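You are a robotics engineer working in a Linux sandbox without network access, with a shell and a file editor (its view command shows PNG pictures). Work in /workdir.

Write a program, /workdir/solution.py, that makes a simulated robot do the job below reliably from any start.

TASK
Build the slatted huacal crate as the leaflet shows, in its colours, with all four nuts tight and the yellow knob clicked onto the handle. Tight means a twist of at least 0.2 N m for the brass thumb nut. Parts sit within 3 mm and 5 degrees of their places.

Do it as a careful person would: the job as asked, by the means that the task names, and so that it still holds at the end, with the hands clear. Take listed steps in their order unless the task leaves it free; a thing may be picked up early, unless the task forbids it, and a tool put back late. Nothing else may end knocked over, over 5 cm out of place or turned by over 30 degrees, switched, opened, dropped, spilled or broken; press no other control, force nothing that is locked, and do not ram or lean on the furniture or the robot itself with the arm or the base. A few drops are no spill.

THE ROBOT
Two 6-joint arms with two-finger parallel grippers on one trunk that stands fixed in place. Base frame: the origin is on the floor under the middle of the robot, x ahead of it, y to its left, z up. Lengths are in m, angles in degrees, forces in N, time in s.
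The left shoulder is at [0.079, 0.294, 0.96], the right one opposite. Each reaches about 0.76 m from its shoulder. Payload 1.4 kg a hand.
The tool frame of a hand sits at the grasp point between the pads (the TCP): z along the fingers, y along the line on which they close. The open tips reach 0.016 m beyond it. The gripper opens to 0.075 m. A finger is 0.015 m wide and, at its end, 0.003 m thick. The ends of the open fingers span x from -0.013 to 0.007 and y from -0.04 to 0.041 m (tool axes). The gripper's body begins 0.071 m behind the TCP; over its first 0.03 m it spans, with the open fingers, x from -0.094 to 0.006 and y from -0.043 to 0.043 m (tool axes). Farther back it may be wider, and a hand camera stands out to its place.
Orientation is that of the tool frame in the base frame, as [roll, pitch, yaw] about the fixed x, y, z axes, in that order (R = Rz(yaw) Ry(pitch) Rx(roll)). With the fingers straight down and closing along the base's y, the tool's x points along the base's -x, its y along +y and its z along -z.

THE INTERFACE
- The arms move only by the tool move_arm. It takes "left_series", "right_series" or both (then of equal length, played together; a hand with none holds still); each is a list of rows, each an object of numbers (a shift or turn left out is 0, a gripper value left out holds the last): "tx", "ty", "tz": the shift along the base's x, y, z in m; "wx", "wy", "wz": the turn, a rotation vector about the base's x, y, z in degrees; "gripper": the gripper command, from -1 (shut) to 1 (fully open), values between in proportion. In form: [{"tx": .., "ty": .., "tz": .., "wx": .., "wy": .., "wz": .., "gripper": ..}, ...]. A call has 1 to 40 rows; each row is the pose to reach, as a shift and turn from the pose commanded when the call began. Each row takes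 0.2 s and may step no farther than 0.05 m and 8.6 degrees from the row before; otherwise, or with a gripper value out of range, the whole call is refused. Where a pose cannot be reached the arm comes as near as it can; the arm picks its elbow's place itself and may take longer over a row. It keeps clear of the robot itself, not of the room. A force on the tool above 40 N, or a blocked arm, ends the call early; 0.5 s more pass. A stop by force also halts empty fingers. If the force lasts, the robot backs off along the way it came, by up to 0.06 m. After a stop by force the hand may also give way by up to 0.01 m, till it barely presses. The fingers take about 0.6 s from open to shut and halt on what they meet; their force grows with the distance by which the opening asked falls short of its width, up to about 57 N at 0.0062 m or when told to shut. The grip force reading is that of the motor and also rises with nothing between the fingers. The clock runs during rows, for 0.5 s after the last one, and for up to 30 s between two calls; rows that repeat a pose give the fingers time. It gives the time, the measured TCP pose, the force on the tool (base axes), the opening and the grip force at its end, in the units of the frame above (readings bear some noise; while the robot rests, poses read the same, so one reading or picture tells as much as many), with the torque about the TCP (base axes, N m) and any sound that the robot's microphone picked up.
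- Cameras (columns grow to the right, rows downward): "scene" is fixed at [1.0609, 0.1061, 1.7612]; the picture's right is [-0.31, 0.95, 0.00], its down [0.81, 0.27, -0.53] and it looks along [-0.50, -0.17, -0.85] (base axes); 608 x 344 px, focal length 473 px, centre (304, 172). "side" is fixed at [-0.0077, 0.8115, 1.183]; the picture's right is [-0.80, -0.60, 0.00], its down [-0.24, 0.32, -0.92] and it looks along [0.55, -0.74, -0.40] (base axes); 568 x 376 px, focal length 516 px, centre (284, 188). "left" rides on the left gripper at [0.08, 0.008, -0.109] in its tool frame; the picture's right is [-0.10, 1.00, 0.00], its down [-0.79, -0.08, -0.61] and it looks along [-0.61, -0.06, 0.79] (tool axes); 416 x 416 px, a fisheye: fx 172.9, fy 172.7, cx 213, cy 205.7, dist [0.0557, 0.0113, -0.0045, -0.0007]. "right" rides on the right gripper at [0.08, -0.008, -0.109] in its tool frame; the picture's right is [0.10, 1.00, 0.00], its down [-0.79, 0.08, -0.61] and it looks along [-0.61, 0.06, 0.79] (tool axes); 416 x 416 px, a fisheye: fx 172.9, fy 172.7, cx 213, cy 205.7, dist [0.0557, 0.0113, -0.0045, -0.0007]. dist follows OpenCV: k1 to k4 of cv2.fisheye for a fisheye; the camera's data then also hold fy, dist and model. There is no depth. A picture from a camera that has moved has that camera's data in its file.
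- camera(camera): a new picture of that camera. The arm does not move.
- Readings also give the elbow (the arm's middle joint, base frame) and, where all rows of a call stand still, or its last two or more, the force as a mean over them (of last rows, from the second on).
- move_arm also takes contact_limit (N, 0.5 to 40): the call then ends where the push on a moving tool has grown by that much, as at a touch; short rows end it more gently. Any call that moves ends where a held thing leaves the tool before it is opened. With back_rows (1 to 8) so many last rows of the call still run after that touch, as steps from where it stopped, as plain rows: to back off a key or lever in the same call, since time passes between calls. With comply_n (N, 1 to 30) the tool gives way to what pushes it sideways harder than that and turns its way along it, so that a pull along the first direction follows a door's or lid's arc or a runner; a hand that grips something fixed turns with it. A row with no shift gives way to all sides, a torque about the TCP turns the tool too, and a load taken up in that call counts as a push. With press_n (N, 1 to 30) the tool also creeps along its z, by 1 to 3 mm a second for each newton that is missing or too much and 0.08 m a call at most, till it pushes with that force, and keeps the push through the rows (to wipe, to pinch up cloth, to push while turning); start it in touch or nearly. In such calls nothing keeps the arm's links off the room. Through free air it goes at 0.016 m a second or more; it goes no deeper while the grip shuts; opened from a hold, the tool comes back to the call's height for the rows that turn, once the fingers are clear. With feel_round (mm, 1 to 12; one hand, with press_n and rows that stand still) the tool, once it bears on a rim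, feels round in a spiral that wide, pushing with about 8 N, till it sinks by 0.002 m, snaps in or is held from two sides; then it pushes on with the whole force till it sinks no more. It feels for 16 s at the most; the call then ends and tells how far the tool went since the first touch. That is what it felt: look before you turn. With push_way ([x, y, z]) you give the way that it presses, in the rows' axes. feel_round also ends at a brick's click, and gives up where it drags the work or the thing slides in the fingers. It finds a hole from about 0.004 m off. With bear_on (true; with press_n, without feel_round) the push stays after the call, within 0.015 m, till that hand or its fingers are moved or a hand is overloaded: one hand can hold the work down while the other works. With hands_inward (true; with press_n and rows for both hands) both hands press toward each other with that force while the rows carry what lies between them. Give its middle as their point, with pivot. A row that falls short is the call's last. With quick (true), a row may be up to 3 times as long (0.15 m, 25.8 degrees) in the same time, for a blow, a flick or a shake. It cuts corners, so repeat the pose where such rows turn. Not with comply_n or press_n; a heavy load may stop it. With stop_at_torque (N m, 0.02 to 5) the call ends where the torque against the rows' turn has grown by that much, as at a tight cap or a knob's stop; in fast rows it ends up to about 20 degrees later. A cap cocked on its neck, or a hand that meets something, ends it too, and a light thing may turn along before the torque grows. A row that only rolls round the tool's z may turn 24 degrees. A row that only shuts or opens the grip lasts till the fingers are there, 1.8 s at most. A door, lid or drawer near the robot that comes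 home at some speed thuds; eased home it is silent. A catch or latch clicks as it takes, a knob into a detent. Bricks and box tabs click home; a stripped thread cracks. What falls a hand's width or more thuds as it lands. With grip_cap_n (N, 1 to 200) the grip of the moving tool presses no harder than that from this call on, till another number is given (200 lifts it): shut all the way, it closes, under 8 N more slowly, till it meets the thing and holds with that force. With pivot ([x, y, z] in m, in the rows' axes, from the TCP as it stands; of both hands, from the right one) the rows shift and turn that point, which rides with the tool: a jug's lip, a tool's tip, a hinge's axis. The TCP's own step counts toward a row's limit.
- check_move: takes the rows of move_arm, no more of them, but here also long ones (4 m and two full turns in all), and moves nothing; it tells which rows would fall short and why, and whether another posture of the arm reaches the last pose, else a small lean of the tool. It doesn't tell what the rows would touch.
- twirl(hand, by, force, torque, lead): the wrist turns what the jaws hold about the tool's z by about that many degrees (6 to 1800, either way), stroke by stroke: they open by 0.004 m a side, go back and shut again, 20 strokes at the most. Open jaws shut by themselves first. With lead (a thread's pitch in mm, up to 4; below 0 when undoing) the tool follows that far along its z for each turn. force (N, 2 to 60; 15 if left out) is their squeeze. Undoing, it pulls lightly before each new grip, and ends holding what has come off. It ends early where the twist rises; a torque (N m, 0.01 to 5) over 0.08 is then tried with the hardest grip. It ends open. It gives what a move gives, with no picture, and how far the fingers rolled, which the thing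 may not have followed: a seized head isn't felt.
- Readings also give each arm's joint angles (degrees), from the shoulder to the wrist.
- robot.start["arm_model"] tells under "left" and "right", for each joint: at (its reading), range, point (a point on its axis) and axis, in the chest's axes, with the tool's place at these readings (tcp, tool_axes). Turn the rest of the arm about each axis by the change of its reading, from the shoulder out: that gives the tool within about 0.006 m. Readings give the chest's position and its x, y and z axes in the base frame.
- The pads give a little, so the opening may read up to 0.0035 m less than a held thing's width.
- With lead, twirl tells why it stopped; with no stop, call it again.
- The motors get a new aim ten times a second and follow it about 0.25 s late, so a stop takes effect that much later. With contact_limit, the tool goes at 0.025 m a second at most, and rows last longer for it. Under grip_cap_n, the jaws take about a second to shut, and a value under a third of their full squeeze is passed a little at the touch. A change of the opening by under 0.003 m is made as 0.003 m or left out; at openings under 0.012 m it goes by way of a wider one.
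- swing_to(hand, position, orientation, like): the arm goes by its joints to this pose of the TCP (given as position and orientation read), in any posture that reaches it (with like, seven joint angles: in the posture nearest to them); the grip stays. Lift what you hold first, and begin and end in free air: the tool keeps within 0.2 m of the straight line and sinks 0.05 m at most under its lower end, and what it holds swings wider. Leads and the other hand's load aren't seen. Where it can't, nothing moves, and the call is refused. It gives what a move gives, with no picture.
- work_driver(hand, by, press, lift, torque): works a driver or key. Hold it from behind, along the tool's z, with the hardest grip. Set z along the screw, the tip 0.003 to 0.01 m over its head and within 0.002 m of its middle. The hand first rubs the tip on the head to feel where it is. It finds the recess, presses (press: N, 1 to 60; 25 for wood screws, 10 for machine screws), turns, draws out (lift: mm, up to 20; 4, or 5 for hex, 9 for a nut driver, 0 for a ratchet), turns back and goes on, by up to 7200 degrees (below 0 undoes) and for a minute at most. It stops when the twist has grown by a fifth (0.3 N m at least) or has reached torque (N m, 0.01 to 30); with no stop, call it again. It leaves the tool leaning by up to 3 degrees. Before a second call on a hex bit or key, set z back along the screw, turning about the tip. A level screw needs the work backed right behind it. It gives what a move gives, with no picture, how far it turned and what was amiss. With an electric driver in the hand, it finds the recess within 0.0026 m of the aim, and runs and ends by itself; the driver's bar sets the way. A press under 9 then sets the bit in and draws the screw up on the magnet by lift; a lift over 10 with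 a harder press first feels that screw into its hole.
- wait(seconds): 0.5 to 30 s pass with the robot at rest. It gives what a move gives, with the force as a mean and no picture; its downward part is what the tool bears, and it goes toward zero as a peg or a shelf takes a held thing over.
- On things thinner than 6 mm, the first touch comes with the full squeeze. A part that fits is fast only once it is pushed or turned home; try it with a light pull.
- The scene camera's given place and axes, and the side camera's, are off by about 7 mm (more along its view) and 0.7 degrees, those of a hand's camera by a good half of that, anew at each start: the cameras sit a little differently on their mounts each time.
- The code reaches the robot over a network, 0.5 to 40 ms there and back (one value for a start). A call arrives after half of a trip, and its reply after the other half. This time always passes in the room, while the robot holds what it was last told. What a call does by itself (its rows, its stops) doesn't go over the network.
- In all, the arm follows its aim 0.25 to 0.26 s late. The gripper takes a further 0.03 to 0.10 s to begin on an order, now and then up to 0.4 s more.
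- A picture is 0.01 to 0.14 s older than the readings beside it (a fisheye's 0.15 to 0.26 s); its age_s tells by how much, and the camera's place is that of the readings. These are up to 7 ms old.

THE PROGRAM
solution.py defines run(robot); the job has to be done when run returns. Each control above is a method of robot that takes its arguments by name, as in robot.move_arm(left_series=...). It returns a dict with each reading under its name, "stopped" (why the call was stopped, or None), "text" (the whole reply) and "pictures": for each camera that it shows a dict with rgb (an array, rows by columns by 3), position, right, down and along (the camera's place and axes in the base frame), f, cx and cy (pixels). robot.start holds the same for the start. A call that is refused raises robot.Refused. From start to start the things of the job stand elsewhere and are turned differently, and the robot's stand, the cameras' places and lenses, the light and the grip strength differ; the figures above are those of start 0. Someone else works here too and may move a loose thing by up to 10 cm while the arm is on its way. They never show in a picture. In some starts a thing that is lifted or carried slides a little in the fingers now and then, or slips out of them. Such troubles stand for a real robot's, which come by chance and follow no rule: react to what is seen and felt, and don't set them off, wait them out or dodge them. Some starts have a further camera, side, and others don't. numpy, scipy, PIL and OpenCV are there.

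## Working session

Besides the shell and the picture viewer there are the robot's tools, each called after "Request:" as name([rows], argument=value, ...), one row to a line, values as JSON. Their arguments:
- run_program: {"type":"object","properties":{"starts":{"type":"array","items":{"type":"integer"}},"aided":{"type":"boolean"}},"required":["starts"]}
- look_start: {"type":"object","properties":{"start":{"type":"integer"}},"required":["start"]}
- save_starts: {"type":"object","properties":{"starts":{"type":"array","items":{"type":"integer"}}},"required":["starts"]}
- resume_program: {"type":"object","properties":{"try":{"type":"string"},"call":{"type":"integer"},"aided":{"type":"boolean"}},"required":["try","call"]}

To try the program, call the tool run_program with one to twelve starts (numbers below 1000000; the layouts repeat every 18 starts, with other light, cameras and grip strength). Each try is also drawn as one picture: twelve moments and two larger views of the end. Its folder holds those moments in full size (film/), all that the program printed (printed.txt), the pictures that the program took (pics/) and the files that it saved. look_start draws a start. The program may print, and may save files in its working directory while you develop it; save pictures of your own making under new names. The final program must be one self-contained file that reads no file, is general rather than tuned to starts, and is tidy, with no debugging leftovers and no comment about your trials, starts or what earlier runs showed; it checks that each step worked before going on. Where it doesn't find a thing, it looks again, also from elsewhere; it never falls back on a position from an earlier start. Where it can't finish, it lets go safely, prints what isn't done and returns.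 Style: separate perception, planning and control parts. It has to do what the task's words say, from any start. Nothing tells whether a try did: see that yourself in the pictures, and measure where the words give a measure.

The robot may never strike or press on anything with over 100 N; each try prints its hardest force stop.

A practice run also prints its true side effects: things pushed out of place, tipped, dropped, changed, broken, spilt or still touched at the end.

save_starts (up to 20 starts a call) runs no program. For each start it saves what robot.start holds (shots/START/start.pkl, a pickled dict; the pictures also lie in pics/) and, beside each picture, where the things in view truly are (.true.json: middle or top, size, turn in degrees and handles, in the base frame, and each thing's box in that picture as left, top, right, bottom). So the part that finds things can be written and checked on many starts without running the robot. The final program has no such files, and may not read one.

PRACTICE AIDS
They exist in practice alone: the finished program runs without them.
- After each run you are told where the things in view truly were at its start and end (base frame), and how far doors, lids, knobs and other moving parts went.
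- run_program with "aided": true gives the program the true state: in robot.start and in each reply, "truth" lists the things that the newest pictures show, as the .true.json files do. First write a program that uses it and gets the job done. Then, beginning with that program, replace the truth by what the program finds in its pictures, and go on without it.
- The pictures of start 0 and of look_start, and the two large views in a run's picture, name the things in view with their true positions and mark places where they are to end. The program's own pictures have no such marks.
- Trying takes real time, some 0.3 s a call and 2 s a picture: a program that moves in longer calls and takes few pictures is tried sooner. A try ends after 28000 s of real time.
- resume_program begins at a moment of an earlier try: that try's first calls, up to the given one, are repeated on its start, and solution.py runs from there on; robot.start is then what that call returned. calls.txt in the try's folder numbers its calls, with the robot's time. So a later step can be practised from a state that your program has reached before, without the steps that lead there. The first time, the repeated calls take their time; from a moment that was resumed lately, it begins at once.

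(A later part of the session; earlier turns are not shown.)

```bash
cd /workdir; cat src/i_skills.py
```

```text
# --------------------------------------------------------------------------------------
# Control: handling parts
# --------------------------------------------------------------------------------------

PARK = ((0.26, 0.44, 0.97), 25, 8)
SURVEY = (((0.33, 0.45, 0.95), 75, 10), ((0.52, 0.50, 0.93), 15, 35), ((0.55, 0.27, 0.93), 10, 35),
          ((0.48, 0.08, 0.95), -25, 28), ((0.32, 0.08, 0.95), -85, 10), ((0.36, 0.28, 0.93), -50, 5), PARK)
SECOND_SURVEY = (((0.44, 0.40, 0.88), 40, 15), ((0.46, 0.22, 0.95), -10, 15), ((0.30, 0.30, 0.90), 0, 0), ((0.42, 0.56, 0.90), 60, 25))
TIGHT = 0.38
SEARCH = [radius * rot_z(math.radians(angle))[:2, 0] for radius, angles in
          ((0.0, (0,)), (0.0013, (0, 180, 120, 300, 240, 60)), (0.0026, (0, 180, 45, 225, 135, 315))) for angle in angles]


def mirrored(hand, position, heading, lean):
    """A pose that is given for the left hand, for either hand."""
    sign = hand.model.sign
    return hand_pose(np.array(position) * (1, sign, 1), heading * sign, lean)


def has_moved(before, body):
    step = difference(before, body.pose)
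    return norm(step[:3]) > 0.012 or norm(step[3:]) > 0.12


class Worker:
    """Single moves with the hands, each guided and checked by the hand's camera."""

    def __init__(self, hands, scene):
        self.hands, self.scene = hands, scene
        self.away = []

    def other(self, hand):
        return next(h for h in self.hands if h is not hand)

    def room(self, hand):
        return Room(self.scene, [body for body, _ in hand.load])

    def travel(self, hand, goal, opening=None, beside=None):
        """The other hand gets out of the way first, unless the two are to work beside each other."""
        for other in [h for h in self.away if h not in (hand, beside)]:
            self.park(other)
        self.away = [h for h in self.hands if h in (hand, beside)]
        self.go(hand, goal, opening)

    def go(self, hand, goal, opening=None):
        self.come_free(hand)
        if norm(goal[:3, 3] - hand.tool[:3, 3]) > 0.08:
            hand.correct()
        corners = [hand.tool] + plan_route(hand, self.room(hand), goal, max(hand.opening, opening or 0))
        poses = []
        for A, B in zip(corners, corners[1:]):
            if np.abs(A - B).max() > 1e-6:
                poses += [*hand.model.swing(A, B, 0.03 if hand.load else 0.04), B]
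        hand.must_follow(poses or [goal], opening=opening)

    def park(self, hand):
        self.go(hand, mirrored(hand, *PARK))
        self.away = [h for h in self.away if h is not hand]

    def watch(self, hand, body):
        """Look, and give up the step if the body isn't where it was planned for."""
        before = body.pose.copy()
        view = self.scene.look(hand, body)
        if body not in self.scene.bodies or has_moved(before, body):
            raise Setback(f'the {body.kind} part is not where it was')
        return view

    def close_in(self, hand, body, grasp, opening, hover=HOVER, beside=None):
        """Bring the fingers to a tool pose that is given in the body's frame."""
        self.travel(hand, backed(body.pose @ grasp, hover), opening, beside)
        self.watch(hand, body)
        hand.move(backed(body.pose @ grasp, 0.02))
        hand.settle(backed(body.pose @ grasp, 0.02), 0.002, 1)
        self.watch(hand, body)
        hand.settle(backed(body.pose @ grasp, 0.018), 0.0012, 3)
        hand.move(backed(body.pose @ grasp, 0.002), 0.007)
        hand.settle(body.pose @ grasp, 0.0012, 2)

    def withdraw(self, hand, distance=HOVER):
        for T in (backed(hand.tool, share * distance) for share in (1, 0.7, 0.4)):
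            if hand.model.margin(T) > JOINT_MARGIN / 2:
                return hand.move(T, 0.015)

    def pick(self, hand, body, grasp):
        T, width = GRASPS[body.kind].poses[grasp], GRASPS[body.kind].widths[grasp]
        load = [body] + [b for b in self.scene.of_kind('rod') if body.kind == 'rest' and lies_on(b, body)]
        wide = Room(self.scene, load).fits_hand(np.array([backed(body.pose @ T, d) for d in (0, 0.015, 0.03)]), width + PLAY_WIDE).all()
        log('pick', hand.side, body.kind, body.position.round(3), 'grasp', apply(T, PAD)[0].round(3), np.degrees(np.arccos(-T[2, 2])).round(), wide, 't', hand.reading['time_s'])  # dev
        self.close_in(hand, body, T, width + (PLAY_WIDE if wide else PLAY_NARROW))
        log('    at', (own_step(body.pose @ T, hand.tool)[:3] * 1e3).round(1))  # dev
        hand.grip(0)
        log('    width', hand.opening, width)  # dev
        if not -0.006 < hand.opening - width < 0.003:
            hand.grip(width + PLAY_WIDE)
            self.withdraw(hand)
            self.scene.look(hand, body)
            raise Setback(f'the grasp on the {body.kind} part failed')
        hold = pose(apply(inv(hand.tool), body.position) * (1, 0, 1), (round_hold(T) if body.kind in ROUND else inv(T))[:3, :3])
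        hand.carry([(b, hold @ inv(body.pose) @ b.pose) for b in load])
        hand.grasp = grasp
        hand.move(shifted(hand.tool, 0.016 * UP), 0.006)
        self.withdraw(hand, 0.03)

    def let_go(self, hand, play=PLAY_NARROW):
        hand.carry([])
        hand.grip(hand.opening + play + 0.002)

    def put(self, hand, goal):
        body = hand.load[0][0]
        log('put', hand.side, body.kind, goal[:3, 3].round(3), np.degrees(yaw_of(goal)).round())  # dev
        self.travel(hand, backed(goal @ inv(hand.hold), HOVER))
        self.scene.look(hand)
        T = goal @ inv(hand.hold)
        hand.move(shifted(T, 0.012 * UP), 0.012)
        hand.settle(shifted(T, 0.006 * UP), 0.002, 2)
        hand.move(shifted(T, -0.002 * UP), 0.003, touching=True)
        self.let_go(hand)
        for carried in [body] + [b for b in self.scene.loose if b is not body and lies_on(b, body)]:
            carried.pose = pose(np.r_[carried.position[:2], TABLE_Z], rot_z(yaw_of(carried.pose)))
        self.withdraw(hand)
        self.watch(hand, body)

    def pull_floor(self, hand, T, shift, outcome):
        crate = self.scene.crate
        log('pull', hand.side, T[:3, 3].round(3), shift, 'from', state_of(crate.pose), 'to', outcome, 't', hand.reading['time_s'])  # dev
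        self.close_in(hand, crate, inv(crate.pose) @ T, 0.032)
        hand.grip(0, 15)
        if hand.opening > 0.002:
            hand.move(shifted(hand.tool, shift), 0.012)
            crate.pose = pose_of(outcome)
        hand.grip(0.032)
        self.withdraw(hand, 0.06)
        self.scene.look(hand, crate)
        log('    now', state_of(crate.pose))  # dev

    def drag(self, hand, body, T, shift, outcome):
        """Pull a slat over the table with the shut fingertips pressed into one of its holes."""
        log('drag', hand.side, body.kind, T[:3, 3].round(3), shift, 'from', state_of(body.pose), 'to', outcome, 't', hand.reading['time_s'])  # dev
        self.close_in(hand, body, inv(body.pose) @ T, 0.0)
        pressed = shifted(hand.tool, -0.012 * UP)
        hand.must_follow([*line(hand.tool, pressed, 0.004, 1), *line(pressed, shifted(pressed, shift), 0.01, 1)], touching=True)
        body.pose = pose_of(outcome)
        hand.move(shifted(hand.tool, HOVER * UP), 0.015)
        self.scene.look(hand, body)
        log('    now', state_of(body.pose))  # dev

    # ---- slats onto the posts ----

    def fitted(self, body, place):
        self.scene.loose.remove(body)
        self.scene.crate.add(body.kind, place)
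        for hand in self.hands:
            hand.carry([])

    def offsets(self, body, place):
        return lead_offsets(body, self.scene.crate.pose @ place)

    def tool_for(self, hand, place, gap, aside=(0, 0)):
        """The tool's pose that holds its load this far short of a place on the crate. A rod is swung aside, not shifted."""
        kind = hand.load[0][0].kind
        shift = leads(kind)[1] @ (*aside, gap)
        if kind == 'rod':
            head = np.array([-ROD_L / 2, 0, ROD_Z])
            change = pose(head + shift * (1, 0, 0), rot(np.cross((1, 0, 0), shift) / ROD_L)) @ pose(-head)
        else:
            change = pose(shift)
        return self.scene.crate.pose @ place @ change @ inv(hand.hold)

    def line_up(self, hand, place, lift):
        """Bring the load's holes over their posts at this height."""
        for _ in range(5):
            offsets = self.offsets(hand.load[0][0], place) - lift * UP
            log('    over', (offsets * 1e3).round(1).ravel())  # dev
            if norm(offsets[:, :2], axis=1).max() < 0.0008 and np.abs(offsets[:, 2]).max() < 0.004:
                return
            T = self.tool_for(hand, place, lift + 0.004 * (norm(offsets, axis=1).max() > 0.01))
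            hand.approach(T)
            self.watch(hand, self.scene.crate)

    def peck(self, hand, place, rim, aside, depth=0.008):
        """Push the load lightly against a rim, and tell how far short of it the load seems to stop."""
        body, T = hand.load[0][0], self.tool_for(hand, place, rim + 0.005, aside)
        back = unit(T[:3, 3] - self.tool_for(hand, place, rim, aside)[:3, 3])
        gap = self.offsets(body, place)[:, 2].min() - rim
        if gap < 0.002:
            hand.must_follow([shifted(hand.tool, (0.006 - gap) * back)], touching=True)
        if gap < 0.002 or norm(self.offsets(body, place)[:, :2] - aside, axis=1).max() > 0.0008:
            hand.approach(T)
        hand.move(shifted(T, -(0.005 + depth) * back), 0.002, touching=True)
        log('    peck', (np.array(aside) * 1e3).round(1), ((self.offsets(body, place) - rim * UP) * 1e3).round(1).ravel(), hand.force)  # dev
        return self.offsets(body, place)[:, 2].max() - rim

    def lift_off(self, hand, place, rim):
        hand.move(shifted(hand.tool, (rim + 0.006 - self.offsets(hand.load[0][0], place)[:, 2].min()) * UP), 0.006)
        self.scene.look(hand, self.scene.crate)

    def pass_ends(self, hand, place, top):
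        """Try the slat here and there till it is on the ends of both posts."""
        for k, aside in enumerate(SEARCH + SEARCH[:7]):
            if k % 3 == 1:
                self.lift_off(hand, place, top)
            if k == 0 or k % 3 == 1:
                self.line_up(hand, place, top + 0.004)
            if self.peck(hand, place, top, 1.4 * aside, 0.013) < -0.006:
                return
        raise Setback('a slat would not go on the posts')

    def pass_shoulders(self, hand, place, rim):
        """Wobble the slat past the ends of the threads."""
        for size in (0.004, 0.005, 0.004, 0.005, 0.006, 0.004, 0.005, 0.006):
            T = self.tool_for(hand, place, rim)
            hand.must_follow([*wobbling(T, size), *[shifted(T, -depth * UP) for depth in (0.005, 0.009, 0.013, 0.013)]], touching=True)
            heights = self.offsets(hand.load[0][0], place)[:, 2] - rim
            log('    down', size * 1e3, (heights * 1e3).round(1), np.round(hand.force))  # dev
            if heights.max() < -0.006:
                return
            self.lift_off(hand, place, rim)
        raise Setback('a slat sticks at the threads')

    def thread(self, hand, place):
        """Set the held slat on two posts and lead it down to its place."""
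        crate, body = self.scene.crate, hand.load[0][0]
        top = POST_TOP - place[2, 3]
        log('thread', hand.side, body.kind, place[:3, 3], 't', hand.reading['time_s'])  # dev
        self.travel(hand, self.tool_for(hand, place, top + 0.022))
        self.watch(hand, crate)
        self.pass_ends(hand, place, top)
        self.pass_shoulders(hand, place, top - THREAD)
        drop, _ = lowest_release(hand.model, self.room(hand), crate.pose @ place, inv(hand.hold), hand.opening + 0.002)
        hand.follow([*line(hand.tool, self.tool_for(hand, place, drop - 0.002), 0.008, 1)], touching=True, contact_limit=15)
        log('    led', drop, (self.offsets(body, place) * 1e3).round(1).ravel())  # dev
        if self.offsets(body, place)[:, 2].max() > drop + 0.007:
            hand.must_follow([*wobbling(self.tool_for(hand, place, drop), 0.003), self.tool_for(hand, place, drop - 0.003)], touching=True)
            log('    again', drop, (self.offsets(body, place) * 1e3).round(1).ravel())  # dev
        if self.offsets(body, place)[:, 2].max() > drop + 0.007:
            raise Setback('a slat sticks on the posts')
        self.fitted(body, place)
        self.let_go(hand)
        hand.move(shifted(hand.tool, (top + 0.012 - drop) * UP), 0.02)
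        self.scene.look(hand, crate)

    # ---- nuts ----

    def find_post(self, hand, place):
        """A first touch beside the bore tells how low the nut hangs; then try here and there till it sinks."""
        crate, body = self.scene.crate, hand.load[0][0]
        for _ in range(3):
            self.watch(hand, crate)
            self.line_up(hand, place, THREAD + 0.006)
            height = self.peck(hand, place, THREAD, (0, 0.005))
            sight = body.position + NUT_H / 2 * UP - (hand.tool @ hand.mount)[:3, 3]
            hand.carry([(body, inv(hand.tool) @ shifted(body.pose, -np.clip(height, -0.005, 0.007) * sight / sight[2]))])
            hand.move(shifted(hand.tool, 0.008 * UP), 0.004)
            hand.approach(self.tool_for(hand, place, THREAD + 0.006))
            self.watch(hand, crate)
            if any(self.peck(hand, place, THREAD, aside) < -0.0027 for aside in SEARCH):
                return
            hand.move(shifted(hand.tool, 0.012 * UP), 0.004)
        raise Setback('a nut would not go on its post')

    def start_nut(self, hand, seat):
        """Set the held nut on a post and give it a first turn."""
        body = hand.load[0][0]
        places = plan_stroke(hand.model, self.scene.crate, seat, inv(hand.hold))[3:]
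        log('nut', hand.side, seat[:3, 3], len(places), 't', hand.reading['time_s'])  # dev
        self.travel(hand, self.tool_for(hand, places[0], THREAD + 0.018))
        self.find_post(hand, places[0])
        hand.must_follow([self.tool_for(hand, place, THREAD - 0.01) for place in places[::2]], touching=True)
        log('    turned', (self.offsets(body, seat)[0] * 1e3).round(1), hand.force, hand.torque)  # dev
        hand.move(shifted(hand.tool, 0.001 * UP), touching=True)
        self.fitted(body, shifted(seat, NUT_TRAVEL * UP))
        self.let_go(hand)
        self.withdraw(hand, 0.025)

    def stroke(self, hand, seat, places, pace, force, torque):
        """Take the nut anew and turn it through these places; the angle turned, and whether the torque stopped it."""
        crate = self.scene.crate
        self.watch(hand, crate)
        hand.settle(crate.pose @ places[0] @ NUT_GRIP, 0.0012, 2)
        hand.grip(0, force)
        if abs(hand.opening - 2 * NUT_R) > 0.004:
            if hand.opening < 2 * NUT_COLLAR_R:
                crate.take_off(seat, 0.01)
            raise Setback('a nut is not where it should be')
        start, way = hand.tool, [shifted(crate.pose @ place @ NUT_GRIP, -0.001 * UP) for place in places]
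        free = hand.follow([T for A, B in zip(way, way[1:]) for T in line(A, B, 1, pace)], touching=True, stop_at_torque=torque)
        turned = (yaw_of(start) - yaw_of(hand.tool) + 0.3) % (2 * math.pi) - 0.3
        log('    stroke', round(math.degrees(turned)), 'w', hand.opening, hand.force, hand.torque, (hand.reading['stopped'] or '')[:60], (state_of(crate.pose) * (1e3, 1e3, 57.3)).round(1), hand.reading['time_s'], hand.reading.get('heard', ''))  # dev
        stiff = 'torque' in (hand.reading['stopped'] or '') or hand.torque[2] > torque + 0.03
        self.let_go(hand)
        return turned, stiff

    def turn_back(self, hand, places):
        """With the fingers open round the nut, go back to the first of its places."""
        way = self.scene.crate.pose @ places @ NUT_GRIP
        now = np.argmin([norm(rotvec(inv(hand.tool) @ T)) for T in way])
        hand.must_follow([*way[now::-5], way[0], way[0]], quick=True)

    def reach_nut(self, hand, place, beside=None):
        crate = self.scene.crate
        self.close_in(hand, crate, place @ NUT_GRIP, 2 * NUT_R + PLAY_NARROW + 0.002, 0.03, beside)

    def run_down(self, hand, seat):
        """Turn a nut down its thread till it bears."""
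        crate, lift = self.scene.crate, NUT_TRAVEL
        log('run down', hand.side, seat[:3, 3])  # dev
        self.reach_nut(hand, shifted(plan_stroke(hand.model, crate, seat, NUT_GRIP)[0], lift * UP))
        for _ in range(24):
            places = pose(lift * UP) @ plan_stroke(hand.model, crate, seat, NUT_GRIP)
            self.turn_back(hand, places)
            turned, stiff = self.stroke(hand, seat, places[::2], 0.15, 20, 0.12)
            lift = max(0.0, lift - PITCH * turned / (2 * math.pi))
            if stiff:
                break
        self.withdraw(hand, 0.025)
        log('    lift', lift)  # dev
        crate.take_off(seat, 0.01)
        crate.add('nut', seat)

    def tighten(self, hand, seat, helper):
        """Tighten a nut that bears, while the other hand holds the crate; True once it has twice withstood the torque."""
        places = plan_stroke(hand.model, self.scene.crate, seat, NUT_GRIP)
        strokes = [places[max(0, len(places) // 2 + first):][:7] for first in (-9, -4, 2)]
        log('tighten', hand.side, seat[:3, 3])  # dev
        self.reach_nut(hand, strokes[0][0], helper)
        withstood = 0
        for places in strokes * 3:
            if withstood < 2:
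                withstood += self.stroke(hand, seat, places, 0.03, 200, TIGHT)[1]
        self.withdraw(hand, 0.03)
        return withstood == 2

    def hold_crate(self, hand, beside=None):
        """Take the nearer lug and bear down on it a little."""
        self.close_in(hand, self.scene.crate, plan_lug_grasp(hand, self.scene), LUG_W + PLAY_WIDE, beside=beside)
        hand.grip(0)
        log('hold', hand.side, hand.opening)  # dev
        hand.move(shifted(hand.tool, -0.008 * UP), 0.004, touching=True)

    def release_crate(self, hand):
        hand.move(shifted(hand.tool, 0.001 * UP), 0.004, touching=True)
        self.let_go(hand, PLAY_WIDE)
        self.withdraw(hand)

    # ---- the handle ----

    def pass_eye(self, hand, place, rim, depth=0.005):
        """Try the load here and there till it goes past a rim; the pictures tell, for the crate may give way instead."""
        body = hand.load[0][0]
        self.line_up(hand, place, rim + 0.006)
        for aside in SEARCH * 2:
            self.peck(hand, place, rim, 1.3 * aside, 0.012)
            self.watch(hand, self.scene.crate)
            log('      seen', ((self.offsets(body, place)[0] - rim * UP) * 1e3).round(1))  # dev
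            if self.offsets(body, place)[0, 2] < rim - depth:
                return
        raise Setback(f'the {body.kind} would not go in')

    def insert_rod(self, hand, seat):
        crate, body = self.scene.crate, hand.load[0][0]
        log('rod', hand.side, 't', hand.reading['time_s'])  # dev
        self.travel(hand, self.tool_for(hand, seat, ROD_L - HEAD_L + 0.025))
        self.hold_crate(self.other(hand), hand)
        self.watch(hand, crate)
        self.pass_eye(hand, seat, ROD_L - HEAD_L)
        for gap in (0.15, 0.09, SPIGOT + LUG_T + 0.012):
            hand.move(self.tool_for(hand, seat, gap), 0.01, touching=True)
            self.watch(hand, crate)
            log('      at', (self.offsets(body, seat)[0] * 1e3).round(1), hand.force)  # dev
        self.pass_eye(hand, seat, SPIGOT + LUG_T)
        hand.move(self.tool_for(hand, seat, -0.008), 0.004, touching=True)
        self.watch(hand, crate)
        log('      home', (self.offsets(body, seat)[0] * 1e3).round(1), hand.force)  # dev
        if self.offsets(body, seat)[0, 2] > 0.008:
            raise Setback('the rod sticks in the eyes')
        self.fitted(body, seat)
        self.let_go(hand)
        self.release_crate(self.other(hand))
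        self.withdraw(hand)

    def click_on(self, hand, rod_seat):
        """Push the held knob on the rod's tip while the other hand pushes against it at the rod's head."""
        crate, body, seat, helper = self.scene.crate, hand.load[0][0], rod_seat @ KNOB_SEAT, self.other(hand)
        log('knob', hand.side, 't', hand.reading['time_s'])  # dev
        self.travel(hand, self.tool_for(hand, seat, SPIGOT + 0.025))
        self.close_in(helper, crate, rod_seat @ GRASPS['rod'].poses[-1], 2 * HEAD_R + PLAY_WIDE, beside=hand)
        helper.grip(0)
        log('    head', helper.opening)  # dev
        if abs(helper.opening - 2 * HEAD_R) > 0.005:
            raise Setback("the rod's head is not where it should be")
        along = (crate.pose @ rod_seat)[:3, 0]
        helper.move(shifted(helper.tool, 0.008 * along), 0.003, touching=True)
        self.scene.look(hand, crate)
        self.pass_eye(hand, seat, SPIGOT, 0.003)
        if not press_together(hand, helper, along):
            raise Setback('the knob did not click')
        self.fitted(body, seat)
        for step in (self.let_go, self.withdraw):
            step(hand)
            step(helper)

    def move_crate(self, hand, grasp, goal):
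        """Slide the finished crate over the table by its handle."""
        crate = self.scene.crate
        log('crate', hand.side, state_of(goal))  # dev
        self.close_in(hand, crate, grasp, 2 * ROD_R + PLAY_WIDE)
        hand.grip(0)
        if abs(hand.opening - 2 * ROD_R) > 0.005:
            raise Setback('the grasp on the handle failed')
        hand.must_follow([shifted(T, 0.003 * UP) for T in line(hand.tool, goal @ grasp, 0.012, 0.05)], touching=True)
        hand.move(shifted(hand.tool, -0.002 * UP), touching=True)
        crate.pose = pose_of(state_of(hand.tool @ inv(grasp)))
        self.let_go(hand, PLAY_WIDE)
        self.withdraw(hand)
        self.scene.look(hand, crate)

    # ---- after a setback ----

    def come_free(self, hand):
        """Let go of whatever a hand holds fast, or draw its load back out of the crate."""
        if hand.shut and not hand.load:
            self.let_go(hand, PLAY_WIDE)
            self.withdraw(hand)
        elif hand.load:
            body, crate = hand.load[0][0], Room(self.scene, self.scene.loose)
            back, points = body.pose[:3, :3] @ leads(body.kind)[1][:, 2], outline_points(body.shape)
            clear = [d for d in np.arange(0, 0.27, 0.01) if crate.clear(shifted(body.pose, d * back + 0.003 * UP), points, 0)]
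            if clear and clear[0] > 0:
                log('  draw back', clear[0])  # dev
                hand.move(shifted(hand.tool, (clear[0] + 0.008) * back), 0.006, touching=True)

    def back_off(self, hand):
        """Get a hand and its load out of whatever they were at."""
        if hand.load and hand.opening < 0.006:
            log('  lost', hand.load[0][0].kind)  # dev
            self.scene.loose = [b for b in self.scene.loose if b not in dict(hand.load)]
            hand.carry([])
        if hand.shut:
            self.come_free(hand)
        elif hand in self.away:
            self.withdraw(hand)

    def look_round(self, wanted):
        """Look over the table from one place after another till a part of this kind turns up."""
        for spec, hand in itertools.product(SURVEY + SECOND_SURVEY, self.hands):
            if wanted in self.scene.missing() and not hand.load:
                with contextlib.suppress(Setback):
                    self.go(hand, mirrored(hand, *spec))
                    self.scene.look(hand)


def press_together(hand, helper, along):
    """Push the hands toward each other, harder and harder, while both stay where they are; True at a snap."""
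    pair, ways = (hand, helper), (-along, along)
    starts, aims = [h.tool for h in pair], [h.aim for h in pair]
    pushes, snapped = [np.zeros(6), np.zeros(6)], False
    for _ in range(14):
        errors = [difference(h.tool, T) for h, T in zip(pair, starts)]
        closed = (errors[0] - errors[1])[:3] @ along
        errors[0][:3] -= closed * along
        for h, push, error, way in zip(pair, pushes, errors, ways):
            push += 0.8 * error + np.r_[0.007 * way + 0.0007 * h.force[2] * UP, 0, 0, 0]
        reading = move_together(pair, [displaced(T, push) for T, push in zip(aims, pushes)])
        log('    press %.1f' % (closed * 1e3), hand.force, helper.force, (errors[0][:3] * 1e3).round(1), (errors[1][:3] * 1e3).round(1), (reading['stopped'] or '')[:70], reading.get('heard'))  # dev
        snapped = heard(reading, 'snap') or heard(reading, 'click')
        if snapped or not ran_through(reading) or norm(hand.force) > 35:
            break
    move_together(pair, aims)
    log('    eased %.1f' % (1e3 * (difference(hand.tool, starts[0]) - difference(helper.tool, starts[1]))[:3] @ along), hand.force, helper.force)  # dev
    return snapped


def wobbling(T, size):
    """Poses that sink through a pose while they cross over it to and fro and twist a little."""
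    return [displaced(T, np.r_[size * math.sin(k * math.pi / 3) * rot_z(0.19 * k)[:, 0] + (0.003 - 0.00022 * k) * UP,
                               0, 0, 4.4 * size * math.sin(0.72 * k)]) for k in range(1, 37)]


def lies_on(rod, rest):
    if (rod.kind, rest.kind) != ('rod', 'rest'):
        return False
    offset = apply(inv(rest.pose), rod.position)
    return abs(offset[0]) < 0.05 and abs(offset[1]) < 0.008
```

```bash
cd /workdir; cat src/h_control.py src/f_world.py
```

```text
# --------------------------------------------------------------------------------------
# Control: one arm
# --------------------------------------------------------------------------------------

FULL_OPENING = 0.075


def ran_through(reading):
    return not reading['stopped'] and 'as far as the arm can' not in reading['text']


def heard(reading, sound):
    return sound in str(reading.get('heard', ''))


def move_together(hands, aims):
    """Take both hands' commands evenly to new poses in the same time."""
    steps = [difference(hand.aim, aim) for hand, aim in zip(hands, aims)]
    count = min(30, max(len(line(hand.aim, aim, 0.008, 0.03)) for hand, aim in zip(hands, aims)))
    series = {}
    for hand, step in zip(hands, steps):
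        series.update(hand.rows([displaced(hand.aim, step * min(1, k / count)) for k in range(1, count + 3)]))
    reading = hands[0].robot.move_arm(**series)
    for hand, aim in zip(hands, aims):
        hand.take_reading(reading, aim if ran_through(reading) else None)
    return reading


class Hand:
    """Moves the true tool along poses, making up for the soft joints, and keeps track of what it holds."""

    def __init__(self, robot, side):
        self.robot, self.side, self.model = robot, side, ArmModel(side)
        self.reading = robot.start
        self.aim = self._read_pose()
        self.lag = np.zeros(6)
        self.mount = camera_mount(View(robot.start['pictures'][side]), self.aim, self.opening)
        self.load, self.grasp, self.shut = [], None, False

    def _read_pose(self):
        turn = Rotation.from_euler('xyz', self.reading[self.side + '_orientation'], degrees=True)
        return pose(self.reading[self.side + '_position'], turn.as_matrix())

    @property
    def joints(self):
        return self.model.chain.inverse(self._read_pose())

    @property
    def tool(self):
        return self.model.tool(self.joints)

    @property
    def opening(self):
        return self.reading[self.side + '_grip_width']

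    @property
    def force(self):
        return np.array(self.reading[self.side + '_force'])

    @property
    def torque(self):
        return np.array(self.reading[self.side + '_torque'])

    def view(self):
        view = View(self.robot.camera(camera=self.side)['pictures'][self.side])
        view.pose = self.tool @ self.mount
        hide_gripper(view, self.tool, self.opening)
        return view

    def take_reading(self, reading, aim=None):
        """Without an aim, the call has ended somewhere on its way and the arm rests there."""
        self.reading = reading
        self.aim = displaced(self._read_pose(), self.lag) if aim is None else aim
        self.carry(self.load)

    def carry(self, load):
        """The bodies that go with the tool, each with its pose in the tool's frame; the gripped one first."""
        self.load = load
        for body, hold in load:
            body.pose = self.tool @ hold

    @property
    def hold(self):
        return self.load[0][1]

    def correct(self, change=None):
        """Add what a picture says about the tool's pose here, or forget all that on leaving for elsewhere."""
        self.model.drift = np.eye(4) if change is None else change @ self.model.drift
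        self.carry(self.load)

    def forget_tilt(self):
        """A picture tells the tool's place far better than its tilt, so only the place is handed on to the next one."""
        place = self.tool[:3, 3]
        self.correct()
        self.correct(pose(place - self.tool[:3, 3]))

    def rows(self, aims, opening=None):
        rows = []
        for aim in aims:
            step = difference(self.aim, aim)
            rows.append(dict(zip(('tx', 'ty', 'tz', 'wx', 'wy', 'wz'), np.r_[step[:3], np.degrees(step[3:])].tolist())))
            if opening is not None:
                rows[-1]['gripper'] = float(np.clip(2 * opening / FULL_OPENING - 1, -1, 1))
        return {self.side + '_series': rows}

    def _send(self, aims, opening=None, **options):
        reading = self.robot.move_arm(**self.rows(aims, opening), **options)
        self.take_reading(reading, aims[-1] if ran_through(reading) else None)
        return not reading['stopped'] and norm(difference(self.aim, aims[-1]) * np.repeat([1, 0.1], 3)) < 0.01

    def _nominal(self, T):
        q = self.model.joints(T)
        if np.isnan(q).any():
            raise Setback('a pose is out of reach')
        return self.model.chain.forward(q)

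    def follow(self, poses, touching=False, **options):
        """One row for each pose. What a free move ends short by is added to the next ones."""
        aims = [self.aim]
        for T in poses:
            aims += list(line(aims[-1], displaced(self._nominal(T), self.lag), 0.048, math.radians(25 if 'quick' in options else 8.4)))
        for first in range(1, len(aims), 20):
            if not self._send(aims[first:first + 20], **options):
                return False
        if not touching:
            self.lag += 0.7 * difference(self._read_pose(), self._nominal(poses[-1]))
        return True

    def must_follow(self, poses, **options):
        if not self.follow(poses, **options):
            raise Setback(f'the {self.side} arm was stopped: {self.reading["stopped"] or "out of reach"}')

    def move(self, T, pace=0.02, **options):
        self.must_follow([*line(self.tool, T, pace, 5 * pace), T], **options)

    def settle(self, T, tolerance=0.001, tries=4):
        for _ in range(tries):
            error = difference(self.tool, T)
            if norm(error[:3]) < tolerance and norm(error[3:]) < 8 * tolerance:
                return
            self.must_follow([T, T])

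    def approach(self, T, tolerance=0.0007):
        """Bring the load to a pose always from the same side: the first joint has play that its reading doesn't show."""
        aside = 0.005 * self.model.sign * rot_z(self.model.bearing(T[:3, 3]))[:, 1]
        for _ in range(2):
            self.must_follow([shifted(T, k * aside) for k in (1, 1, 0.5, 0.2, 0, 0)])
            if norm(lead_offsets(self.load[0][0], T @ self.hold)[:, :2], axis=1).max() < tolerance:
                return

    def grip(self, opening, force=200):
        self.shut = opening == 0
        self._send([self.aim], opening, grip_cap_n=force)
        if self.shut:
            self._send([self.aim] * 2)


# --------------------------------------------------------------------------------------
# Perception: calibration and the map of the table
# --------------------------------------------------------------------------------------

MAP_CELL, MAP_CORNER, MAP_SIZE = 0.002, np.array([0.0, -0.9]), (480, 900)


def cells(points):
    """Rows and columns of the map under these points."""
    ij = np.rint((np.asarray(points)[..., :2] - MAP_CORNER) / MAP_CELL).astype(int)
    return np.clip(ij[..., 0], 0, MAP_SIZE[0] - 1), np.clip(ij[..., 1], 0, MAP_SIZE[1] - 1)


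def disc(radius):
    n = round(radius / MAP_CELL)
    return (np.hypot(*np.mgrid[-n:n + 1, -n:n + 1]) < n + 0.5).astype(np.uint8)


def draw_heights(heights, body):
    """Raise a map of heights over the table to the body's top."""
    corners = np.array([(x, y, z) for x in (1, -1) for y in (1, -1) for z in (1, -1)])
    ring = np.arange(12) * math.pi / 6
    solids = [centre + half * corners for centre, half, _ in body.shape.boxes]
    for centre, axis, radius, half, *_ in body.shape.cylinders:
        u = np.roll(np.abs(axis), 1)
        rim = centre + radius * (np.outer(np.cos(ring), u) + np.outer(np.sin(ring), np.cross(axis, u)))
        solids.append(np.vstack([rim + half * axis, rim - half * axis]))
    for solid in solids:
        points = apply(body.pose, solid)
        i, j = cells(points)
        window = heights[i.min():i.max() + 1, j.min():j.max() + 1]
        patch = np.zeros(window.shape, np.float32)
        outline = cv2.convexHull(np.column_stack([j - j.min(), i - i.min()]).astype(np.int32))
        np.maximum(window, cv2.fillConvexPoly(patch, outline, float(points[:, 2].max() - TABLE_Z)), out=window)
    return heights


def height_map(bodies):
    heights = np.zeros(MAP_SIZE, np.float32)
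    for body in bodies:
        draw_heights(heights, body)
    return heights


class Shot:
    """A survey picture, the arm's joints when it was taken, and the parts found in it."""

    def __init__(self, hand):
        self.hand, self.joints, self.view, self.found = hand, hand.joints, hand.view(), []


class Calibration:
    """The errors of both arms, found from survey shots."""

    DOUBT = np.repeat([0.004, 0.006, 0.035], (3, 3, 6))
    PLAY = np.repeat([0.0007, 0.002], 3)

    def __init__(self, hands, shots):
        self.hands, self.shots = hands, shots
        self.doubt, self.play = np.tile(self.DOUBT, len(hands)), np.tile(self.PLAY, len(shots))
        self.errors = np.concatenate([hand.model.errors for hand in hands])

    def cameras(self, errors):
        for hand, own in zip(self.hands, errors.reshape(len(self.hands), -1)):
            hand.model.set_errors(own.copy())
        return [shot.hand.model.tool(shot.joints) @ shot.hand.mount for shot in self.shots]

    def _solve(self, misfit):
        self.errors = least_squares(lambda e: np.r_[misfit(self.cameras(e)), e / self.doubt], self.errors,
                                    loss='soft_l1', x_scale=self.doubt, ftol=1e-3, max_nfev=20).x
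        for shot, T in zip(self.shots, self.cameras(self.errors)):
            shot.view.pose = T

    def by_edges(self, shown, reaches):
        """From the edges of the given bodies in each shot."""
        def steps(starts, ends):
            return np.concatenate([own_step(A, B) for A, B in zip(starts, ends)])

        views = [shot.view for shot in self.shots]
        before = self.cameras(self.errors)
        moves = np.array([steps(before, self.cameras(self.errors + change)) for change in np.diag(self.doubt)])
        fit_views(views, shown, moves.T @ moves + np.diag(self.play ** 2), reaches)
        self._solve(lambda cameras: steps(cameras, [view.pose for view in views]) / self.play)

    def by_pairs(self, gate):
        """From the places of parts that were found in two shots."""
        shots = self.shots
        pairs = [(i, j, a, b) for i, one in enumerate(shots) for j, other in enumerate(shots[:i])
                 for a in one.found for b in other.found if same_part(a, b, 0.12 if KIT[a.kind] == 1 else gate)]
        sighted = [(i, body) for i, shot in enumerate(shots) for body in shot.found]
        taken_by, bodies = [i for i, _ in sighted], [body for _, body in sighted]
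        first, second = ([bodies.index(pair[k]) for pair in pairs] for k in (2, 3))
        before = np.array([shot.view.pose for shot in shots])
        rays = np.array([apply(inv(before[i]), body.position) for i, body in sighted])

        def places(cameras):
            T = np.array(cameras)[taken_by]
            d = np.einsum('nij,nj->ni', T[:, :3, :3], rays)
            return T[:, :3, 3] + d * (TABLE_Z - T[:, 2, 3:]) / d[:, 2:]

        def misfit(cameras):
            p = places(cameras)
            return np.r_[(p[first] - p[second])[:, :2].ravel() / 0.003, (np.array(cameras) - before)[:, 2].ravel() / 0.01]

        self._solve(misfit)
        for (i, body), place in zip(sighted, places([shot.view.pose for shot in shots])):
            body.pose = pose(place, rot_z(yaw_of(shots[i].view.pose @ inv(before[i]) @ body.pose)))


def same_part(a, b, distance):
    turn = wrap(yaw_of(a.pose) - yaw_of(b.pose), math.pi)
    return a.kind == b.kind and norm(a.position - b.position) < distance and (a.kind in ROUND or abs(turn) < 0.2)


def merge_findings(shots, known=()):
    """One body for each part: the nearest sighting of those that most shots agree on."""
    sighted = sorted(((norm(body.position - shot.view.pose[:3, 3]), body) for shot in shots for body in shot.found),
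                     key=lambda pair: pair[0])
    groups = []
    for distance, body in sighted:
        group = next((g for g in groups if same_part(g[0], body, 0.015)), None)
        if group is None:
            groups.append([body, 1 / distance])
        else:
            group[1] += 1 / distance
    bodies = list(known)
    for body, _ in sorted(groups, key=lambda g: (g[0].kind not in ('floor', 'rod'), -g[1])):
        if sum(b.kind == body.kind for b in bodies) < KIT[body.kind] and not any(overlap(body, b) for b in bodies):
            bodies.append(body)
    return bodies[len(known):]


def table_maps(views, bodies):
    """Where the table is, and where something stands on it that is no part of the kit."""
    step = 3
    i, j = np.mgrid[:MAP_SIZE[0]:step, :MAP_SIZE[1]:step] + (step - 1) / 2
    points = np.stack([i * MAP_CELL + MAP_CORNER[0], j * MAP_CELL + MAP_CORNER[1], np.full(i.shape, TABLE_Z)], -1)
    bare = np.zeros(i.shape, np.uint8)
    for view in views:
        uv = view.pixels(points)
        near = norm(points - view.pose[:3, 3], axis=-1) < 0.55
        bare |= near & view.sees(uv) & (view.sample(uv, tint_shares(view)['table']) > 0.7)
    bare = cv2.resize(cv2.morphologyEx(bare, cv2.MORPH_OPEN, np.ones((3, 3))), MAP_SIZE[::-1], interpolation=cv2.INTER_NEAREST)
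    table = cv2.fillConvexPoly(np.zeros_like(bare), cv2.convexHull(cv2.findNonZero(bare)), 1)
    parts = cv2.dilate((height_map(bodies) > 0).astype(np.uint8), disc(0.012))
    return table > 0, cv2.morphologyEx(table & ~(bare | parts) & 1, cv2.MORPH_OPEN, disc(0.02)) > 0


# --------------------------------------------------------------------------------------
# Perception: keeping track of the parts
# --------------------------------------------------------------------------------------

POSTS = np.array([(x, y, 0.0) for x in (POST_X, -POST_X) for y in (POST_Y, -POST_Y)])
HALF_TURN = pose(rotation=rot_z(math.pi))


def slat_places(layer):
    """The two places of a layer's slats on the floor."""
    z = DECK_TOP + layer * SLAT_H
    if layer % 2:
        return [pose((0, y, z)) for y in (POST_Y, -POST_Y)]
    return [pose((x, 0, z), rot_z(math.pi / 2)) for x in (POST_X, -POST_X)]


class Crate(Body):
    """The floor with all that has been put on it."""

    def add(self, kind, place):
        self.parts.append((kind, place))
        self.shape = self.shape.joined(SHAPES[kind], place)

    def take_off(self, place, within):
        kept = [part for part in self.parts if norm(part[1][:3, 3] - place[:3, 3]) > within]
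        self.parts, self.shape = [], SHAPES['floor']
        for part in kept:
            self.add(*part)

    def place_of(self, kind):
        return [place for own, place in self.parts if own == kind]

    def free(self, places):
        return [T for T in places if all(norm(T[:3, 3] - taken[:3, 3]) > 0.005 for _, taken in self.parts)]


class Scene:
    """What is believed to be where, checked against every new picture."""

    def __init__(self, bodies, table, clutter):
        self.crate = Crate('floor', next(b.pose for b in bodies if b.kind == 'floor'))
        self.loose = [b for b in bodies if b.kind != 'floor']
        self.table, self.clutter = table, clutter

    @property
    def bodies(self):
        return [self.crate] + self.loose

    def of_kind(self, kind):
        return [b for b in self.loose if b.kind == kind]

    def missing(self):
        kinds = [b.kind for b in self.bodies] + [kind for kind, _ in self.crate.parts]
        return [kind for kind in KIT if kinds.count(kind) < KIT[kind]]

    def look(self, hand, focus=None):
        """Fix the hand's pose by the parts in view, and their poses and that of its load by the hand."""
        hand.forget_tilt()
        view = hand.view()
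        expected, load = view.pose.copy(), [body for body, _ in hand.load]
        for _ in range(2):
            view.pose = expected.copy()
            near = [b for b in self.bodies if b not in load
                    and (b is focus or norm(b.position - expected[:3, 3]) < 0.3 + b.shape.radius)]
            doubtful = self._fit_all(view, near, load, focus)
            if not any([self._look_for(view, body, matched) for body, matched in doubtful]):
                break
        hand.correct(view.pose @ inv(expected))
        log('    look', hand.robot.n, (own_step(expected, view.pose)[:3] * 1e3).round(1), np.degrees(norm(own_step(expected, view.pose)[3:])).round(2), self.note)  # dev
        if load:
            self._look_at_load(hand, view, near)
        for body in find(view, self.missing(), self.bodies, 0.33):
            if body.kind in self.missing():
                log('      found', body.kind, body.position)  # dev
                self.loose.append(body)
        return view

    def _fit_all(self, view, bodies, load, focus):
        """Returns the bodies that fit badly. Round parts are too small to tell where the camera is."""
        for body in bodies:
            body.may_slide(*((0.005, 0.05) if body in (focus, self.crate) else (0.001, 0.01)))
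        doubtful = []
        self.note = ''  # dev
        for is_round, camera_doubt in ((False, (0.002, 0.003)), (True, (0, 0))):
            group = [b for b in bodies if (b.kind in ROUND) == is_round]
            if group:
                others = load + [b for b in bodies if b not in group]
                for body, matched, shown in zip(group, *fit(view, group, camera_doubt, (7, 4, 2.5, 1.5, 1.5), others).agreement()):
                    if shown >= 14 and matched < shown * (0.33 if body.parts else 0.75 if body is focus else 0.45):
                        doubtful.append((body, matched))
                    self.note += ' %s%s%d/%d' % ('*' * (body is focus), body.kind[:3], matched, shown) if body in (focus, self.crate) or body in dict(doubtful) else ''  # dev
        return doubtful

    def _look_at_load(self, hand, view, others):
        """The load may sit a little along the fingers from where it was gripped, or have slid or tipped between them."""
        body, hold = hand.load[0]
        others = others + [b for b, _ in hand.load[1:]]
        across, upright = np.abs(hold[1, :3]) > 0.7, np.array([False, False, True])

        def attempt(doubt, slide=(0.0, 0.0, 0.0), tip=0.0):
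            body.pose, body.doubt = hand.tool @ pose(rotation=rot_y(tip)) @ hold @ pose(slide), doubt
            edges = fit(view, [body], (0, 0), (6, 4, 2.5, 1.5, 1.5), others, Outline if body.kind == 'nut' else Edges)
            matched, shown = edges.agreement()
            return matched[0] / (shown[0] + 2), body.pose, matched[0], shown[0]

        tight = np.r_[np.where(across, 0.0005, np.where(upright, 0.0003, 0.002)), 0, 0, 0 if body.kind in ROUND else 0.008]
        loose = np.r_[np.where(across, 0.0005, 0.003), np.where(across, 0.05, 0.008) * (body.kind not in ROUND)]
        best = first = attempt(np.array([0.0005, 0.0007, 0.002, 0, 0.015, 0.008]) if body.kind == 'rod' else tight)
        if first[0] < 0.6:
            slides = [-depth * UP for depth in (0, 0.005, 0.01)] + [d * np.cross(across, UP) for d in (0.008, -0.008, 0.016, -0.016)]
            tips = () if body.kind in ROUND else (0.04, 0.08, 0.13) if body.kind == 'rod' else (0.1, 0.2)
            slipped = max([attempt(loose, slide) for slide in slides] + [attempt(loose, tip=way * tip) for tip in tips for way in (1, -1)],
                          key=lambda result: result[0])
            best = slipped if slipped[0] > max(0.65, first[0] + 0.2) else first
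        log('      load %d/%d %d/%d' % (*first[2:], *best[2:]), (own_step(hand.tool @ hold, best[1])[:3] * 1e3).round(1), np.degrees(own_step(hand.tool @ hold, best[1])[3:]).round(1))  # dev
        change = inv(hand.tool) @ best[1] @ inv(hold) if best[0] > 0.35 else np.eye(4)
        hand.carry([(b, change @ T) for b, T in hand.load])

    def _look_for(self, view, body, matched):
        """A part doesn't look as it should: True if it turns out to have been moved, or to be gone from there."""
        others = [b for b in self.bodies if b is not body]
        if body.parts:
            found, needed = [relocate(view, body).may_slide(0.008, 0.08)], 1.4 * matched + 15
            fit(view, found, reaches=(7, 4), others=others)
        else:
            found, needed = find(view, [body.kind], others, 0.35), 1.15 * matched
        found = [b for b in found if fit(view, [b], reaches=(2, 1.5), others=others).agreement()[0][0] > needed]
        if found:
            log('      refound', body.kind, body.position, [b.position for b in found])  # dev
            T = min(found, key=lambda b: norm(b.position - body.position)).pose
            body.pose = T if body.kind == 'rod' or T[:3, 0] @ body.pose[:3, 0] > 0 else T @ HALF_TURN
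        elif body is not self.crate and bare_share(view, body, others) > 0.4:
            self.loose.remove(body)
            log('      gone', body.kind, body.position)  # dev
        return bool(found) or body not in self.bodies


def bare_share(view, body, others):
    """How much of where the body would be seen shows the table instead."""
    _, height, inside, _ = stencil(body.kind)
    uv = view.pixels(apply(body.pose, np.column_stack([inside, np.full(len(inside), height)])))
    uv = uv[view.sees(uv) & (cast(view.pose[:3, 3], view.rays(uv), [body] + others)[3] == 0)]
    return view.sample(uv, tint_shares(view)['table']).mean() if len(uv) > 3 else math.nan
```

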